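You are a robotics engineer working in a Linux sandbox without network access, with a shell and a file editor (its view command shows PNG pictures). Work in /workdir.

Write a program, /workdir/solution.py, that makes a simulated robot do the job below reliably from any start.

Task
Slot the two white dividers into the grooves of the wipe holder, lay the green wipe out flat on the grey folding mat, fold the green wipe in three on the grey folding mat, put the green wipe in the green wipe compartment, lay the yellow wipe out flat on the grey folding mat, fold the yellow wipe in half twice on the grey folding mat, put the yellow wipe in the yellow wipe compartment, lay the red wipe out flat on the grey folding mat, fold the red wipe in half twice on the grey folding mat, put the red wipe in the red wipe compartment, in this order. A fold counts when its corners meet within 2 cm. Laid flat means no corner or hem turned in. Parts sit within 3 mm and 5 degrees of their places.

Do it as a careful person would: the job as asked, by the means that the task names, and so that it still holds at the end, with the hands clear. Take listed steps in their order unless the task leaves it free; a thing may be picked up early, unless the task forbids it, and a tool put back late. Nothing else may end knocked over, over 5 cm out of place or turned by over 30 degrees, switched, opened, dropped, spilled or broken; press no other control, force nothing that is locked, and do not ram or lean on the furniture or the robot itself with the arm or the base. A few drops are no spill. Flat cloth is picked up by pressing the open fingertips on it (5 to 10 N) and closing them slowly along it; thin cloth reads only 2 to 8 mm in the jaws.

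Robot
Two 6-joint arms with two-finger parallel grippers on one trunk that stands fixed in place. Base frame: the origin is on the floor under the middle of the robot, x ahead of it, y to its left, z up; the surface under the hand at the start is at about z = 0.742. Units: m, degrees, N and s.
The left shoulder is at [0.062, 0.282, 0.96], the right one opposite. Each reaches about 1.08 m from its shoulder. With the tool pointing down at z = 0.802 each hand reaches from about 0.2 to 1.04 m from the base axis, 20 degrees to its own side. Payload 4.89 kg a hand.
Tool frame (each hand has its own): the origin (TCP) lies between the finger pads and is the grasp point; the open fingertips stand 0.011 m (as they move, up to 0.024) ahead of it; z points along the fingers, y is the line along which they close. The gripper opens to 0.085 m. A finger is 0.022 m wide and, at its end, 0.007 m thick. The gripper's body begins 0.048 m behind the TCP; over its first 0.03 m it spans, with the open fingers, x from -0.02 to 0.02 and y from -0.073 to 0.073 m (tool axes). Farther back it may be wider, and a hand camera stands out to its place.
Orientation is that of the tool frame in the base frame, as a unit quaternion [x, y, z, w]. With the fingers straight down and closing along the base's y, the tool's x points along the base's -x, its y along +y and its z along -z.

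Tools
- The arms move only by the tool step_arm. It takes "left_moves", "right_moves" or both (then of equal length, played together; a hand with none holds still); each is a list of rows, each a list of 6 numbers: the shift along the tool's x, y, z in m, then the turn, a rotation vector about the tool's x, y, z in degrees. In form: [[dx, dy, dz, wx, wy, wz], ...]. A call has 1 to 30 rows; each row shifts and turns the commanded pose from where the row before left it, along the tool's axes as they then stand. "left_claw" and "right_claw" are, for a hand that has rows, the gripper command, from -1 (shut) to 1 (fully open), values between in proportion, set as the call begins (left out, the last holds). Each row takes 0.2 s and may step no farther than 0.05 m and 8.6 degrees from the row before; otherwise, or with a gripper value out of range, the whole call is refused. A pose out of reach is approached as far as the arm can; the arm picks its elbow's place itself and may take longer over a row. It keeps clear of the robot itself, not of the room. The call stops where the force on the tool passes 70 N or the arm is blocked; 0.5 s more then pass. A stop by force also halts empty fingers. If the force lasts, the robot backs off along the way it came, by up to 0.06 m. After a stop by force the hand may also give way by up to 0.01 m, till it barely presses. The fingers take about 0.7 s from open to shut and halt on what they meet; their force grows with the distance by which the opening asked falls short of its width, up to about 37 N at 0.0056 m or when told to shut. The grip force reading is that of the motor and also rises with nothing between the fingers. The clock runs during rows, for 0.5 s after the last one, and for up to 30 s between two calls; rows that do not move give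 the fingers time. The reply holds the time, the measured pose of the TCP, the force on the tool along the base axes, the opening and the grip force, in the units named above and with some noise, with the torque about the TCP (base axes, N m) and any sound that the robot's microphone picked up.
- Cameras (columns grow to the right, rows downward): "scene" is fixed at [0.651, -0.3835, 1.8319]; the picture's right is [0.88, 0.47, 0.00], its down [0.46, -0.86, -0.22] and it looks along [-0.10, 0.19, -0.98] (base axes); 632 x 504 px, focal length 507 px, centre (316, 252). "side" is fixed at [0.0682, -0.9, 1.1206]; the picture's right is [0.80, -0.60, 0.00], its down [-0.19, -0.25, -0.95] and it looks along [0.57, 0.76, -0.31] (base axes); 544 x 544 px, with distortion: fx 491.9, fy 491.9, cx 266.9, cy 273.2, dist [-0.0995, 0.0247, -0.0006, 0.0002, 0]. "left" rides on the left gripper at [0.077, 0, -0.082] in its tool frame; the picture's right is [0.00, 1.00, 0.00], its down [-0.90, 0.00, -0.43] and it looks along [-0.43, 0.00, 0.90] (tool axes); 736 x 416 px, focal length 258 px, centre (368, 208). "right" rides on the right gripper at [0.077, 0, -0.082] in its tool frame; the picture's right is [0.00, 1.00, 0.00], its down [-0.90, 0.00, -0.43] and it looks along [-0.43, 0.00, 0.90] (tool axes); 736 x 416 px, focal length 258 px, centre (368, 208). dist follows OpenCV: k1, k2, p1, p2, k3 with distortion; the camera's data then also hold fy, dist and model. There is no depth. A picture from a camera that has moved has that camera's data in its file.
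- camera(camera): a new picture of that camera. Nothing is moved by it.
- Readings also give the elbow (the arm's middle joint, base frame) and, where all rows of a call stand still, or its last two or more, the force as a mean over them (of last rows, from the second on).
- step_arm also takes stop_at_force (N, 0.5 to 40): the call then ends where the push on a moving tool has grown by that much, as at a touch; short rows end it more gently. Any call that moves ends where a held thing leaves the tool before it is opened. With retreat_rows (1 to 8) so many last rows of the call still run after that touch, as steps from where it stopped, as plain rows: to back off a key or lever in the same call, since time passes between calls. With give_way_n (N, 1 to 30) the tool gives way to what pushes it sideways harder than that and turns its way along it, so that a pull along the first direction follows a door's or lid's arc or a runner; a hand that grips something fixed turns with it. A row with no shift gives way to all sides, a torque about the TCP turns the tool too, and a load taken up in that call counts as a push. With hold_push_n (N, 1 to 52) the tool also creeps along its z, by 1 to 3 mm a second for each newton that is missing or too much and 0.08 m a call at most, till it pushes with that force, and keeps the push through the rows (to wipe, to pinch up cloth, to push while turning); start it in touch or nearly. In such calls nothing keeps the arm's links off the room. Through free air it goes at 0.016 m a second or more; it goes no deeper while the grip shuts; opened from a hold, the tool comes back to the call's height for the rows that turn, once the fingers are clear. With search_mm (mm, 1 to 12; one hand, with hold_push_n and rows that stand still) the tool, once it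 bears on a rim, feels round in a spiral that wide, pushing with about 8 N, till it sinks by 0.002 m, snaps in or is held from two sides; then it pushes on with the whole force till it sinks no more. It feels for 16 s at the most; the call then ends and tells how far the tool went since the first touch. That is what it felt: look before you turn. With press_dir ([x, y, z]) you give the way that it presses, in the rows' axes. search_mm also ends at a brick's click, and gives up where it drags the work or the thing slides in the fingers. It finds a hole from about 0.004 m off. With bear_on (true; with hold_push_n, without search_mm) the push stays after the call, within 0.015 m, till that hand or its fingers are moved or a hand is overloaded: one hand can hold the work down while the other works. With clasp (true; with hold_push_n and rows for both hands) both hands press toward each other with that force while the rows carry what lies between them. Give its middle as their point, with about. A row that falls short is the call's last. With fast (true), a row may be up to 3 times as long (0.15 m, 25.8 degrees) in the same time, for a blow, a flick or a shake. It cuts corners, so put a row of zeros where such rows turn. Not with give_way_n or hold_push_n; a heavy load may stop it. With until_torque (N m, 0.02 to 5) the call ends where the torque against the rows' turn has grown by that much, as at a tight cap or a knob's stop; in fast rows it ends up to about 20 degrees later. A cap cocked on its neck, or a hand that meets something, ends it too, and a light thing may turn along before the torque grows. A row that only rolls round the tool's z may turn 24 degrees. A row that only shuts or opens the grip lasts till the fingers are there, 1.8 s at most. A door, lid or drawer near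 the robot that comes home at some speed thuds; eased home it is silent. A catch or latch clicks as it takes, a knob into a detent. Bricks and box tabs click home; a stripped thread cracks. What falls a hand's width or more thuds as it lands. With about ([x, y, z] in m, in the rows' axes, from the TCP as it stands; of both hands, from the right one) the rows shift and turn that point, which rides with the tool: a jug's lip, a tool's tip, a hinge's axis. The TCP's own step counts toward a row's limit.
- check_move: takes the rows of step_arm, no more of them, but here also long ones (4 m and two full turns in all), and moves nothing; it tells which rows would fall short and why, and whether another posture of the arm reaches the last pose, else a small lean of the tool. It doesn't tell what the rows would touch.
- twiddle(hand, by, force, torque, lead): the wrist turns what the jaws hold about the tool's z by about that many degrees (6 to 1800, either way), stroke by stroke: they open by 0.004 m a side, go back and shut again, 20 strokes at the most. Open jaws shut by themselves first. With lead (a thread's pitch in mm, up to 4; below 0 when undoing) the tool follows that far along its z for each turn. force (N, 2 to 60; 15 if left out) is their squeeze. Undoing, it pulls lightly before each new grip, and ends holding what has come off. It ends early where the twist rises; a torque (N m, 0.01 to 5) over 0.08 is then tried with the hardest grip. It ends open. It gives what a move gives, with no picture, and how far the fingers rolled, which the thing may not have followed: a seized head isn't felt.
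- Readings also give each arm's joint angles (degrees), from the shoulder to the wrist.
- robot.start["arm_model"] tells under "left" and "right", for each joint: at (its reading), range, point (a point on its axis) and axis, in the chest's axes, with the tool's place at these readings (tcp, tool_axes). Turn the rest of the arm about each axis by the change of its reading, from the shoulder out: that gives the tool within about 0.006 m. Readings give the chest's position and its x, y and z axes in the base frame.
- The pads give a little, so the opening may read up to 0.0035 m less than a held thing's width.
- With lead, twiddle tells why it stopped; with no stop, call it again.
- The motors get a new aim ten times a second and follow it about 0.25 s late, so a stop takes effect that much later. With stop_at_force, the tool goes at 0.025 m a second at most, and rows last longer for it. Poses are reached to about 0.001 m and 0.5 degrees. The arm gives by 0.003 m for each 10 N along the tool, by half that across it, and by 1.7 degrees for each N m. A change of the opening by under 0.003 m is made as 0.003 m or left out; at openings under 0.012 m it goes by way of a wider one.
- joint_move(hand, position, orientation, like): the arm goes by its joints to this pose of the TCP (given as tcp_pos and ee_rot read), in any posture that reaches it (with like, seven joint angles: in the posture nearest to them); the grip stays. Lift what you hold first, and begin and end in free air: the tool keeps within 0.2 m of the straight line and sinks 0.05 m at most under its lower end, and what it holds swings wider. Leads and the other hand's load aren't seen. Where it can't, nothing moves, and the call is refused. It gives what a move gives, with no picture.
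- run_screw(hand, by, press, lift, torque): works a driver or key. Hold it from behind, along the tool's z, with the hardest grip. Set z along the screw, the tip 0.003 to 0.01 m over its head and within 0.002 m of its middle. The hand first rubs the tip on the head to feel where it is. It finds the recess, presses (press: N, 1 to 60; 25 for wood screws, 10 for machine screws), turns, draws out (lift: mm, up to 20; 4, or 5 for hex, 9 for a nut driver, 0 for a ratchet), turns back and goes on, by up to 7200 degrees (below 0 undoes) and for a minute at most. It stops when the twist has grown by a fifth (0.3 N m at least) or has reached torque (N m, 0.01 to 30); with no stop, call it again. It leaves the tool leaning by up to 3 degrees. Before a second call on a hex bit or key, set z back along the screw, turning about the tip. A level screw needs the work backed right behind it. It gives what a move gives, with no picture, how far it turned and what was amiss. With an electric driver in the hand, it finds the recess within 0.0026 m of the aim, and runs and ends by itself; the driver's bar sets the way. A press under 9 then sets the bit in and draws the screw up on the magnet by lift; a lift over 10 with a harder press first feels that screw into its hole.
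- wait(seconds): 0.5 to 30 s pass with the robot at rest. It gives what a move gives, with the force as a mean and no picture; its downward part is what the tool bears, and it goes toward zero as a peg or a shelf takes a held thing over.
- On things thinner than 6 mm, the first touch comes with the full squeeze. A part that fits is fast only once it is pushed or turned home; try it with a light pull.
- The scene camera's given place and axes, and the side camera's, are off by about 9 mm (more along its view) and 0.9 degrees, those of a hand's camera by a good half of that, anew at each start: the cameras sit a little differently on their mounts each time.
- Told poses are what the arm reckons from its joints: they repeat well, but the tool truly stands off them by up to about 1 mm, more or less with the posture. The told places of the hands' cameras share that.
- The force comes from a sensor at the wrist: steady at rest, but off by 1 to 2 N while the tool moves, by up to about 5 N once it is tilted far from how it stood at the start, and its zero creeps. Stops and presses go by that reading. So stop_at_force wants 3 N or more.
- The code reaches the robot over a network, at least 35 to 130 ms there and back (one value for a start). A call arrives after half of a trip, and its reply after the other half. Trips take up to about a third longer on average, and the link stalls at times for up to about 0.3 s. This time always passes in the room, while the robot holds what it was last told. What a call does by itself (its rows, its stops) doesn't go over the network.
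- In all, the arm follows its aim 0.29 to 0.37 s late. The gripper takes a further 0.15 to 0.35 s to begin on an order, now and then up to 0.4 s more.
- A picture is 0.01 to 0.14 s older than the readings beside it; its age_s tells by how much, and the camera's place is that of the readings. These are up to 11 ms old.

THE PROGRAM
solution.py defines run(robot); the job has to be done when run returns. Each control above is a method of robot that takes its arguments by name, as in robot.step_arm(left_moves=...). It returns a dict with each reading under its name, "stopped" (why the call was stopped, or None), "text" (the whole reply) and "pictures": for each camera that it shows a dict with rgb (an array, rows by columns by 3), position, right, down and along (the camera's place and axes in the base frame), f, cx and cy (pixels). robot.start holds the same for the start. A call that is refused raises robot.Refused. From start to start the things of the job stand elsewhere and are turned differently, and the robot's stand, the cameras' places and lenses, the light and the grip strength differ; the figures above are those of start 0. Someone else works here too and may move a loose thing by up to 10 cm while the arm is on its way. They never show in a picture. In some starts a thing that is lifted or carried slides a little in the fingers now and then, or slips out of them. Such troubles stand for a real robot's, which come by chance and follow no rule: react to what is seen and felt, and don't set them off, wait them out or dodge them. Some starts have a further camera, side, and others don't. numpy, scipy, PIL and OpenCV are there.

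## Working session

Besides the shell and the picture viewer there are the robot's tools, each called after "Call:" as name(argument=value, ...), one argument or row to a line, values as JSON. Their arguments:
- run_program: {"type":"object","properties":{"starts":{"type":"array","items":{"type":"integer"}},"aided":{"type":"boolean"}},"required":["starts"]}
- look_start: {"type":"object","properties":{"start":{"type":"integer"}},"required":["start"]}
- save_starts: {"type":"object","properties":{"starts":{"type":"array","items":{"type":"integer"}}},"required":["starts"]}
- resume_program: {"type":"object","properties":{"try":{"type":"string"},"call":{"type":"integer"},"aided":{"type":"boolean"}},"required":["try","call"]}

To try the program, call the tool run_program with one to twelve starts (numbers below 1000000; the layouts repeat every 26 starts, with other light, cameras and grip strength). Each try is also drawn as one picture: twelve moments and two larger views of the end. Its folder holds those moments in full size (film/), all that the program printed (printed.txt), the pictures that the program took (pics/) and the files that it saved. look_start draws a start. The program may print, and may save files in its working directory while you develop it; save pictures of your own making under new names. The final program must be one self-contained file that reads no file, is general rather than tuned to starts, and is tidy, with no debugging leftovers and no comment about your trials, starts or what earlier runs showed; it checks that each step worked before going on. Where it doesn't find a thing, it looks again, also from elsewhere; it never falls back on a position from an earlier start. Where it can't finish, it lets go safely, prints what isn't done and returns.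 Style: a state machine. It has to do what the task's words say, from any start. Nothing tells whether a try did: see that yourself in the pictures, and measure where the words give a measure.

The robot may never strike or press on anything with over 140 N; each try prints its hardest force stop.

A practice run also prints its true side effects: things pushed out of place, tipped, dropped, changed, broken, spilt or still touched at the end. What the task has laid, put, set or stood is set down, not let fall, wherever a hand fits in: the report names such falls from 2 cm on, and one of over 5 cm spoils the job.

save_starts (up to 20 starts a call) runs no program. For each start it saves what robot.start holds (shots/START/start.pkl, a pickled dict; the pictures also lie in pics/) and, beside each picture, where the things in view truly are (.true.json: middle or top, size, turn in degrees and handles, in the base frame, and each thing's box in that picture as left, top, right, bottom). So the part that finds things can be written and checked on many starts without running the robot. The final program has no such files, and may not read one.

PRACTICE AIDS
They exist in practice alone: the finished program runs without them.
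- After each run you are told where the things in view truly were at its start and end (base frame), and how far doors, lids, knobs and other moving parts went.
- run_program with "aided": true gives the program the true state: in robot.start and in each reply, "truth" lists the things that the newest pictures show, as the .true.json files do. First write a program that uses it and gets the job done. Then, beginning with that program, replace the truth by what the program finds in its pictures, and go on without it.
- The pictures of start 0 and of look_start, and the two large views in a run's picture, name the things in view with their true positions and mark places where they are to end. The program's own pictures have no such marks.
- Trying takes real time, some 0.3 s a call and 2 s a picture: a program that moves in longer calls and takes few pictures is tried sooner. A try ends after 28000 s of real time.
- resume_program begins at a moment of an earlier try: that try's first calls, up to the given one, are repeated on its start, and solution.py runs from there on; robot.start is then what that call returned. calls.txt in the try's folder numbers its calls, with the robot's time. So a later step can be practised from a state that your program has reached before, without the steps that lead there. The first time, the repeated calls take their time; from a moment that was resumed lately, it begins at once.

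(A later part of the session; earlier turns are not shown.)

```bash
cd /workdir && cut -c1-260 runs/007_start0/log.txt
```

```text
[    2]   t=1.6 (1.6s, real 2.1) l [0.48, 0.4202, 1.0502] e0 F[0.3, -0.3, 0.0] o0.0853 r [0.4799, -0.4201, 1.0498] e0 F[-0.3, 0.9, 0.4] o0.0853 {'fast': True}  
[    3] look 1 scene
[    7]   t=4.3 (2.7s, real 3.0) l [0.5309, -0.0052, 1.1089] e1 F[0.1, 0.1, -0.3] o0.0853 r [0.5544, -0.3734, 1.0186] e0 F[-0.8, 0.8, 0.4] o0.0853 {'fast': True}  
[    8] look 2 left
[    9] look 3 right
[   11]   t=6.4 (2.1s, real 2.0) l [0.5432, -0.1045, 0.9593] e0 F[0.3, -0.1, -0.1] o0.0853 r [0.566, -0.4848, 0.8981] e1 F[-0.7, 0.5, 0.2] o0.0853 {'fast': True}  
[   12] look 4 left
[   13] look 5 right
[   16]   t=9.2 (2.8s, real 2.9) l [0.5137, 0.0794, 0.919] e1 F[0.1, -0.4, 0.3] o0.0853 r [0.566, -0.3581, 0.8783] e1 F[-0.5, 0.1, 0.4] o0.0853 {'fast': True}  
[   17] look 6 left
[   18] look 7 right
[   20] survey Frame(origin=array([ 0.5721, -0.3732]), turn=np.float64(0.017134651330625052)) Frame(origin=array([ 0.537 , -0.0047]), turn=np.float64(-0.026961458730873952)) {'left': [-0.4, 1.4, 2.1, -1.5, -0.3, -0.3, -1.0], 'right': [-1.2, -0.3, -3.8, -12.5, 
[   23]   t=12.3 (3.1s, real 2.9) r [0.7725, -0.3587, 0.9882] e1 F[-1.5, 0.4, 0.8] o0.0853 l [0.4799, 0.4153, 1.0506] e1 F[0.2, -0.4, -0.2] o0.0853 {'fast': True}  
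[   23] look 8 right
[   24] dividers [Frame(origin=array([ 0.7995, -0.365 ]), turn=90.0), Frame(origin=array([ 0.745 , -0.3658]), turn=90.0)]
[   26]   t=14.3 (2.0s, real 2.1) r [0.7448, -0.3437, 0.9322] e1 F[-0.6, -0.1, 0.4] o0.0853 {'fast': True}  
[   27] look 9 right
[   27] trace_divider Frame(origin=array([ 0.75  , -0.3657]), turn=np.float64(89.98650757472035)) [ True  True] 0.1638740487678196
[   27] located Frame(origin=array([ 0.7499, -0.3652]), turn=np.float64(89.98650757472035)) [{'name': 'white divider', 'centre': [0.751, -0.365, 0.78], 'size': [0.164, 0.004, 0.056], 'yaw': -90.0, 'tilt': 0, 'foot_top_z': [0.752, 0.808]}, {'name': 'white divid
[   27] reach 0.22640478888161641 0.21812564351978947
[   30]   t=16.6 (2.3s, real 2.4) r [0.7499, -0.365, 0.8479] e1 F[0.1, 0.6, -0.5] o0.0265 {'fast': True}  
[   32]   t=19.1 (2.5s, real 2.5) r [0.7503, -0.3647, 0.8029] e1 F[-0.4, 0.7, 0.3] o0.0265 {'stop_at_force': 8}  
[   34]   t=20.4 (1.3s, real 1.5) r [0.7507, -0.3648, 0.8029] e0 F[1.6, 0.6, -0.2] o0.0039   
[   36]   t=21.6 (1.2s, real 2.3) r [0.7493, -0.3656, 0.8463] e1 F[0.2, 0.4, -0.8] o0.0039   
[   37] look 10 right
[   41]   t=24.2 (2.6s, real 4.0) r [0.5718, -0.2878, 0.8381] e1 F[-0.3, 0.8, -0.4] o0.0039   
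[   42] look 11 right
[   47]   t=27.0 (2.8s, real 5.0) r [0.5725, -0.2882, 0.7947] e3 F[0.6, 0.6, 1.5] o0.0039 {'stop_at_force': 8} stopped in row 1 (right hand): the force on the tool changed by as much as was asked; the commanded pose now l 
[   50]   t=28.5 (1.5s, real 3.1) r [0.5727, -0.2879, 0.7945] e0 F[-2.1, -1.4, 22.9] o0.0039 {'hold_push_n': 25}  
[   52]   t=30.2 (1.7s, real 2.1) r [0.5727, -0.2879, 0.7947] e6 F[-0.2, 0.4, 0.7] o0.026   
[   53]   t=31.3 (1.1s, real 1.1) r [0.5711, -0.287, 0.846] e10 F[-0.9, 0.1, 0.5] o0.026   
[   55]   t=33.2 (1.9s, real 2.1) r [0.5732, -0.2653, 0.9256] e1 F[-1.0, 0.3, 0.3] o0.0853 {'fast': True}  
[   57] look 12 right
[   57] trace_divider Frame(origin=array([ 0.572 , -0.2872]), turn=np.float64(89.855934273464)) [ True  True] 0.1657521054743452
[   57] seated Frame(origin=array([ 0.572 , -0.2888]), turn=np.float64(89.855934273464)) Frame(origin=array([ 0.5721, -0.2872]), turn=np.float64(90.01713465133062)) [{'name': 'white divider', 'centre': [0.573, -0.288, 0.772], 'size': [0.164, 0.004, 0.056], 'ya
[   59]   t=34.9 (1.7s, real 2.0) r [0.7716, -0.3589, 0.9899] e1 F[-0.5, 0.3, 0.0] o0.0853 l [0.4803, 0.4157, 1.0504] e1 F[0.8, -0.3, 0.1] o0.0853 {'fast': True}  
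[   59] look 13 right
[   60] dividers [Frame(origin=array([ 0.7995, -0.3658]), turn=90.0)]
[   62]   t=36.9 (2.0s, real 2.2) r [0.7994, -0.3429, 0.9333] e1 F[-0.2, 0.2, 0.1] o0.0848 {'fast': True}  
[   63] look 14 right
[   63] trace_divider Frame(origin=array([ 0.7944, -0.3657]), turn=np.float64(89.99211306012853)) [ True  True] 0.1638668227433601
[   63] located Frame(origin=array([ 0.7944, -0.3649]), turn=np.float64(89.99211306012853)) [{'name': 'white divider', 'centre': [0.573, -0.288, 0.772], 'size': [0.164, 0.004, 0.056], 'yaw': -90.0, 'tilt': 0, 'foot_top_z': [0.744, 0.8]}, {'name': 'white divide
[   63] reach 0.18168815464675192 0.1739890107587354
[   65]   t=39.1 (2.2s, real 2.3) r [0.7945, -0.3643, 0.8497] e1 F[-0.1, 0.7, 0.2] o0.0255 {'fast': True}  
[   69]   t=41.5 (2.4s, real 3.2) r [0.7949, -0.365, 0.8046] e1 F[-0.2, 0.7, 0.8] o0.0255 {'stop_at_force': 8}  
[   70]   t=42.8 (1.3s, real 1.6) r [0.7949, -0.365, 0.8046] e1 F[0.0, 0.3, 1.1] o0.0039   
[   72]   t=44.1 (1.3s, real 2.0) r [0.7947, -0.3649, 0.8466] e1 F[-0.6, 0.9, -0.3] o0.0039   
[   73] look 15 right
[   78]   t=47.0 (2.9s, real 4.6) r [0.5725, -0.459, 0.8379] e0 F[-0.2, 0.7, 0.1] o0.0039   
[   79] look 16 right
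[   83]   t=49.8 (2.8s, real 4.1) r [0.5732, -0.4594, 0.7965] e5 F[0.3, 0.1, 1.1] o0.0039 {'stop_at_force': 8} stopped in row 1 (right hand): the force on the tool changed by as much as was asked; the commanded pose now l 
[   86]   t=51.3 (1.5s, real 2.5) r [0.5734, -0.4595, 0.7963] e0 F[-2.7, 2.6, 25.1] o0.0039 {'hold_push_n': 25}  
[   88]   t=53.1 (1.8s, real 2.3) r [0.5734, -0.4592, 0.7957] e5 F[0.0, 0.4, 0.5] o0.026   
[   89]   t=54.2 (1.1s, real 1.2) r [0.5707, -0.4592, 0.8472] e9 F[-0.6, 0.0, 0.4] o0.026   
[   91]   t=56.1 (1.9s, real 2.1) r [0.5731, -0.4368, 0.9251] e1 F[-0.3, 0.0, -0.1] o0.0853 {'fast': True}  
[   92] look 17 right
[   92] trace_divider Frame(origin=array([ 0.5723, -0.4592]), turn=np.float64(90.07560435568122)) [ True  True] 0.1664240247455774
[   92] seated Frame(origin=array([ 0.5723, -0.4614]), turn=np.float64(90.07560435568122)) Frame(origin=array([ 0.5721, -0.4592]), turn=np.float64(90.01713465133062)) [{'name': 'white divider', 'centre': [0.573, -0.288, 0.772], 'size': [0.164, 0.004, 0.056], '
[   95]   t=58.3 (2.2s, real 2.6) l [0.4799, 0.4156, 1.0506] e1 F[0.3, 0.0, 0.2] o0.0853 r [0.4811, -0.4235, 1.0497] e2 F[1.1, 0.2, 0.1] o0.0853 {'fast': True}  
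[   97]   t=60.0 (1.7s, real 1.7) l [0.7403, 0.4062, 0.9886] e1 F[-0.3, 0.2, -0.2] o0.0853 {'fast': True}  
[   98] look 18 left
[  100]   t=62.0 (2.0s, real 2.3) l [0.6533, 0.3765, 0.8161] e1 F[0.3, -0.1, 0.9] o0.04 {'fast': True}  
[  103]   t=63.1 (1.1s, real 3.0) l [0.6532, 0.3766, 0.7717] e1 F[0.7, -0.8, 0.8] o0.04   
[  107]   t=64.2 (1.1s, real 3.7) l [0.6533, 0.3769, 0.7671] e4 F[0.2, -0.2, 0.9] o0.04 {'hold_push_n': 7.0}  
[  120]   t=67.4 (3.2s, real 13.4) l [0.6541, 0.3767, 0.7671] e1 F[0.3, 0.5, 6.7] o0.0039 {'hold_push_n': 7.0}  
[  145]   t=72.9 (5.5s, real 25.2) l [0.3264, -0.1324, 1.1472] e3 F[0.3, 0.4, -0.3] o0.0039   
[  147] look 19 scene
[  147] TRUTH hang red open 0.12 top 1.158 sides [0.066, 0.189, 0.113, 0.218] [[-0.24, -0.132, 0.324], [-0.234, -0.127, 0.39], [-0.188, -0.177, 0.214], [-0.182, -0.125, 0.114]]
[  166]   t=77.5 (4.6s, real 19.4) l [0.6484, 0.1437, 0.7745] e3 F[-1.8, -0.6, 7.1] o0.0039   
[  177]   t=79.8 (2.3s, real 10.9) l [0.6486, 0.1436, 0.7748] e0 F[-0.2, -0.5, 0.3] o0.0281   
[  182]   t=81.1 (1.3s, real 4.9) l [0.6638, 0.1571, 0.8618] e3 F[0.0, -0.3, -0.3] o0.0281   
[  185]   t=82.8 (1.7s, real 2.5) l [0.524, -0.0047, 1.129] e1 F[0.3, -0.1, -0.2] o0.0848 r [0.4795, -0.4245, 1.0496] e1 F[0.0, 0.8, 0.3] o0.0853 {'fast': True}  
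[  186] look 20 left
[  186] TRUTH lay0 red open 0.47 top 0.779 sides [0.138, 0.254, 0.18, 0.274] [[0.19, 0.055, 0.0], [0.195, 0.192, 0.015], [0.09, -0.039, 0.001], [-0.081, 0.016, 0.004]]
[  186] area 0.036833824684786694 [(array([ 0.0897, -0.0396]), 90, array([0.09 , 0.138]), 0.002), (array([0.1857, 0.053 ]), 104, array([0.08 , 0.066]), 0.001), (array([0.2154, 0.2095]), 50, array([0.  , 0.08]), 0.018), (array([-0.0886,  0.0749]), 108, array([0
[  186] corners
[  186] pinch [-0.0683  0.0286] [0.1684 0.0617]
[  192]   t=87.2 (4.4s, real 5.8) l [0.7074, 0.0573, 0.8142] e1 F[0.4, -0.5, 0.4] o0.0283 r [0.4643, 0.0247, 0.8167] e3 F[0.3, 1.0, 0.5] o0.0281 {'fast': True}  
[  196]   t=89.1 (1.9s, real 4.8) l [0.7075, 0.0573, 0.7707] e0 F[0.3, -0.4, 0.2] o0.0283 r [0.4673, 0.0234, 0.7711] e1 F[0.1, -0.1, 0.8] o0.0281   
[  200]   t=90.2 (1.1s, real 3.7) l [0.7077, 0.0571, 0.7672] e4 F[-1.2, -0.2, 5.5] o0.0283 r [0.4671, 0.0233, 0.7675] e3 F[0.4, -0.1, 2.5] o0.0281 {'hold_push_n': 7.0}  
[  208]   t=92.2 (2.0s, real 8.3) l [0.7083, 0.0575, 0.7684] e2 F[2.3, 0.8, 6.9] o0.0021 r [0.4675, 0.0231, 0.7677] e1 F[0.5, -2.7, 6.8] o0.0013 {'hold_push_n': 7.0}  
[  215]   t=93.7 (1.5s, real 6.2) l [0.7071, 0.0569, 0.8639] e1 F[-0.2, -0.4, 0.2] o0.0021 r [0.467, 0.0237, 0.8644] e1 F[-0.4, 0.7, -0.2] o0.0008   
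[  215] FAILED the wipe is not in the fingers
[  218]   t=94.7 (1.0s, real 3.8) l [0.7071, 0.0572, 0.7784] e2 F[-0.8, -0.6, 0.4] o0.0021 r [0.4677, 0.0237, 0.7797] e1 F[0.7, 0.5, 1.8] o0.0008   
[  223]   t=96.2 (1.5s, real 4.1) l [0.707, 0.0573, 0.7781] e0 F[0.4, 0.1, 0.3] o0.0281 r [0.4676, 0.0236, 0.7794] e1 F[0.2, 0.3, 0.7] o0.0281   
[  225]   t=97.5 (1.3s, real 2.7) l [0.707, 0.0572, 0.8683] e0 F[0.5, -0.5, -0.5] o0.0281 r [0.4673, 0.0236, 0.869] e1 F[-0.1, 0.5, 0.5] o0.0281   
[  228]   t=100.2 (2.7s, real 2.7) l [0.5245, -0.0032, 1.1295] e2 F[0.0, -0.2, 0.2] o0.0853 r [0.4793, -0.4246, 1.0479] e2 F[-0.1, 0.4, 0.9] o0.0853 {'fast': True}  
[  229] look 21 left
[  229] TRUTH lay1 red open 0.47 top 0.767 sides [0.153, 0.253, 0.17, 0.269] [[0.191, 0.038, 0.005], [0.195, 0.191, 0.014], [0.09, -0.039, 0.001], [-0.075, 0.001, 0.013]]
[  229] area 0.0362976069187861 [(array([ 0.0901, -0.0396]), 90, array([0.079, 0.105]), 0.002), (array([0.1808, 0.0408]), 116, array([0.   , 0.064]), -0.003), (array([0.2165, 0.2118]), 47, array([0.   , 0.105]), 0.021), (array([-0.0849,  0.0641]), 110, array([
[  229] far pair
[  229] pinch [0.1919 0.1812] [-0.072   0.0519]
[  232]   t=104.5 (4.3s, real 3.1) l [0.7312, 0.1764, 0.8158] e1 F[0.0, -0.2, -0.2] o0.0281 r [0.4633, 0.0462, 0.8149] e0 F[-0.8, 0.8, 0.3] o0.0276 {'fast': True}  
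[  234]   t=105.8 (1.3s, real 2.5) l [0.7309, 0.1781, 0.7705] e1 F[0.4, -0.5, 0.2] o0.0281 r [0.4634, 0.046, 0.7705] e1 F[-0.3, 0.2, 0.5] o0.0276   
[  237]   t=106.8 (1.0s, real 2.9) l [0.7297, 0.1777, 0.7652] e6 F[0.1, 0.3, 1.7] o0.0281 r [0.4635, 0.0461, 0.7672] e4 F[-1.5, 0.1, 5.9] o0.0281 {'hold_push_n': 7.0}  
[  243]   t=108.5 (1.7s, real 5.9) l [0.7302, 0.1773, 0.7654] e1 F[-1.7, 0.6, 6.9] o0.0016 r [0.4646, 0.0451, 0.7687] e3 F[1.7, -1.9, 6.8] o0.0023 {'hold_push_n': 7.0}  
[  250]   t=110.7 (2.2s, real 6.6) l [0.73, 0.1779, 0.8628] e2 F[0.3, -0.2, 0.0] o0.0016 r [0.4648, 0.0463, 0.8638] e2 F[-0.3, 0.2, 0.2] o0.0023   
[  260]   t=113.9 (3.2s, real 10.3) l [0.3226, 0.1442, 1.0647] e1 F[0.8, -0.1, 0.0] o0.0016 r [0.3219, -0.1541, 1.0648] e1 F[0.3, 1.3, -0.1] o0.0023   
[  261] look 22 scene
[  261] TRUTH hang red open 0.22 top 1.057 sides [0.248, 0.255, 0.186, 0.243] [[-0.197, 0.004, 0.098], [-0.215, 0.147, 0.3], [-0.201, -0.044, 0.131], [-0.235, -0.168, 0.265]]
[  266]   t=116.0 (2.1s, real 5.0) l [0.3226, 0.1779, 1.0651] e1 F[0.3, -2.4, 0.2] o0.0016 r [0.3221, -0.1858, 1.0653] e1 F[-0.3, 3.3, 0.7] o0.0023 {'stop_at_force': 3}  
[  266] width 0.354
[  267] look 23 scene
[  267] TRUTH taut red open 0.21 top 1.058 sides [0.237, 0.255, 0.191, 0.246] [[-0.181, 0.01, 0.14], [-0.215, 0.181, 0.3], [-0.222, -0.035, 0.164], [-0.227, -0.199, 0.261]]
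[  279]   t=120.4 (4.4s, real 12.0) l [0.6521, 0.1745, 0.7708] e0 F[-0.7, -1.6, 0.7] o0.0016 r [0.6531, -0.1825, 0.7724] e2 F[-0.7, 2.9, 1.3] o0.0023   
[  283]   t=121.8 (1.4s, real 3.7) l [0.6524, 0.1744, 0.7707] e0 F[0.0, -0.4, 0.1] o0.0276 r [0.6535, -0.1835, 0.7723] e1 F[0.0, 0.6, -0.1] o0.0283   
[  285]   t=123.1 (1.3s, real 2.5) l [0.6725, 0.1751, 0.8604] e1 F[-0.2, -0.1, -0.2] o0.0276 r [0.6734, -0.1843, 0.8624] e2 F[0.1, 1.0, -0.4] o0.0283   
[  287]   t=125.0 (1.9s, real 1.6) l [0.5248, -0.0039, 1.1296] e1 F[-0.1, -0.3, -0.1] o0.0848 r [0.48, -0.4238, 1.0501] e1 F[0.2, 0.5, 0.0] o0.0853 {'fast': True}  
[  288] look 24 left
[  288] TRUTH lay2 red open 0.51 top 0.764 sides [0.242, 0.265, 0.194, 0.253] [[-0.055, 0.008, 0.001], [0.119, 0.176, 0.006], [-0.027, -0.045, 0.007], [0.098, -0.193, 0.0]]
[  288] area 0.03979449208939692 [(array([ 0.1488, -0.169 ]), 115, array([0.301, 0.053]), 0.004), (array([0.1325, 0.1887]), 45, array([0.057, 0.301]), 0.008), (array([-0.0561,  0.0089]), 91, array([0.056, 0.254]), 0.002), (array([ 0.1007, -0.1972]), 99, array(
[  288] corners
[  288] pinch [-0.0377  0.0028] [ 0.0998 -0.1778]
[  291]   t=128.3 (3.3s, real 3.1) l [0.4978, 0.0011, 0.8159] e1 F[0.3, 0.4, 0.3] o0.0283 r [0.6385, -0.1825, 0.8155] e3 F[0.3, 1.8, 2.0] o0.0283 {'fast': True}  
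[  293]   t=129.7 (1.4s, real 2.1) l [0.4969, 0.0011, 0.7782] e7 F[0.6, 0.5, -0.4] o0.0283 r [0.641, -0.184, 0.804] e33 F[2.8, 0.7, 4.8] o0.0299  stopped in row 2 (right hand): the force on the tool passed its limit at 80 N (the readings are from after the ['s
[  296]   t=130.8 (1.1s, real 3.0) l [0.4971, 0.0005, 0.7725] e6 F[-0.1, 0.2, 0.5] o0.0283 r [0.6405, -0.1843, 0.8039] e1 F[0.2, 1.1, 5.5] o0.032 {'hold_push_n': 7.0}  ['stops so far: 1, the hardest at 80 N']
[  306]   t=133.1 (2.3s, real 10.0) l [0.4977, -0.0005, 0.7722] e1 F[-0.4, 0.4, 6.1] o0.0021 r [0.6399, -0.1835, 0.7916] e11 F[-0.1, 0.5, 0.5] o0.0 {'hold_push_n': 7.0}  ['stops so far: 1, the hardest at 80 N']
[  311]   t=134.2 (1.1s, real 5.4) l [0.4983, -0.0007, 0.8637] e1 F[0.6, -0.4, -0.9] o0.0021 r [0.6387, -0.1835, 0.8639] e2 F[-0.7, 0.9, 0.1] o0.0   ['stops so far: 1, the hardest at 80 N']
[  311] FAILED the wipe is not in the fingers
[  317]   t=135.2 (1.0s, real 5.7) l [0.4976, 0.0003, 0.779] e1 F[0.1, 0.0, 0.5] o0.0021 r [0.639, -0.1835, 0.7788] e0 F[-0.3, 1.4, 1.3] o0.0   ['stops so far: 1, the hardest at 80 N']
[  322]   t=136.7 (1.5s, real 4.9) l [0.4971, 0.0001, 0.7788] e1 F[0.5, 0.1, 0.2] o0.0281 r [0.6409, -0.1782, 0.7811] e6 F[5.9, 17.4, 1.6] o0.0268   ['stops so far: 1, the hardest at 80 N']
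[  325]   t=138.0 (1.3s, real 3.2) l [0.4983, -0.0007, 0.8687] e1 F[0.7, 0.3, -0.6] o0.0281 r [0.6394, -0.1832, 0.8685] e6 F[-0.4, 1.0, -0.3] o0.0281   ['stops so far: 1, the hardest at 80 N']
[  327]   t=140.3 (2.3s, real 1.7) l [0.526, -0.0046, 1.1294] e1 F[0.3, -0.2, 0.1] o0.0853 r [0.4801, -0.4251, 1.0501] e0 F[-0.1, 0.7, 0.5] o0.0853 {'fast': True}  ['stops so far: 1, the hardest at 80 N']
[  328] look 25 left
[  328] TRUTH end red open 0.52 top 0.762 sides [0.23, 0.263, 0.209, 0.264] [[-0.073, 0.012, 0.001], [0.096, 0.168, 0.003], [-0.056, -0.047, 0.006], [0.094, -0.193, 0.0]]
```

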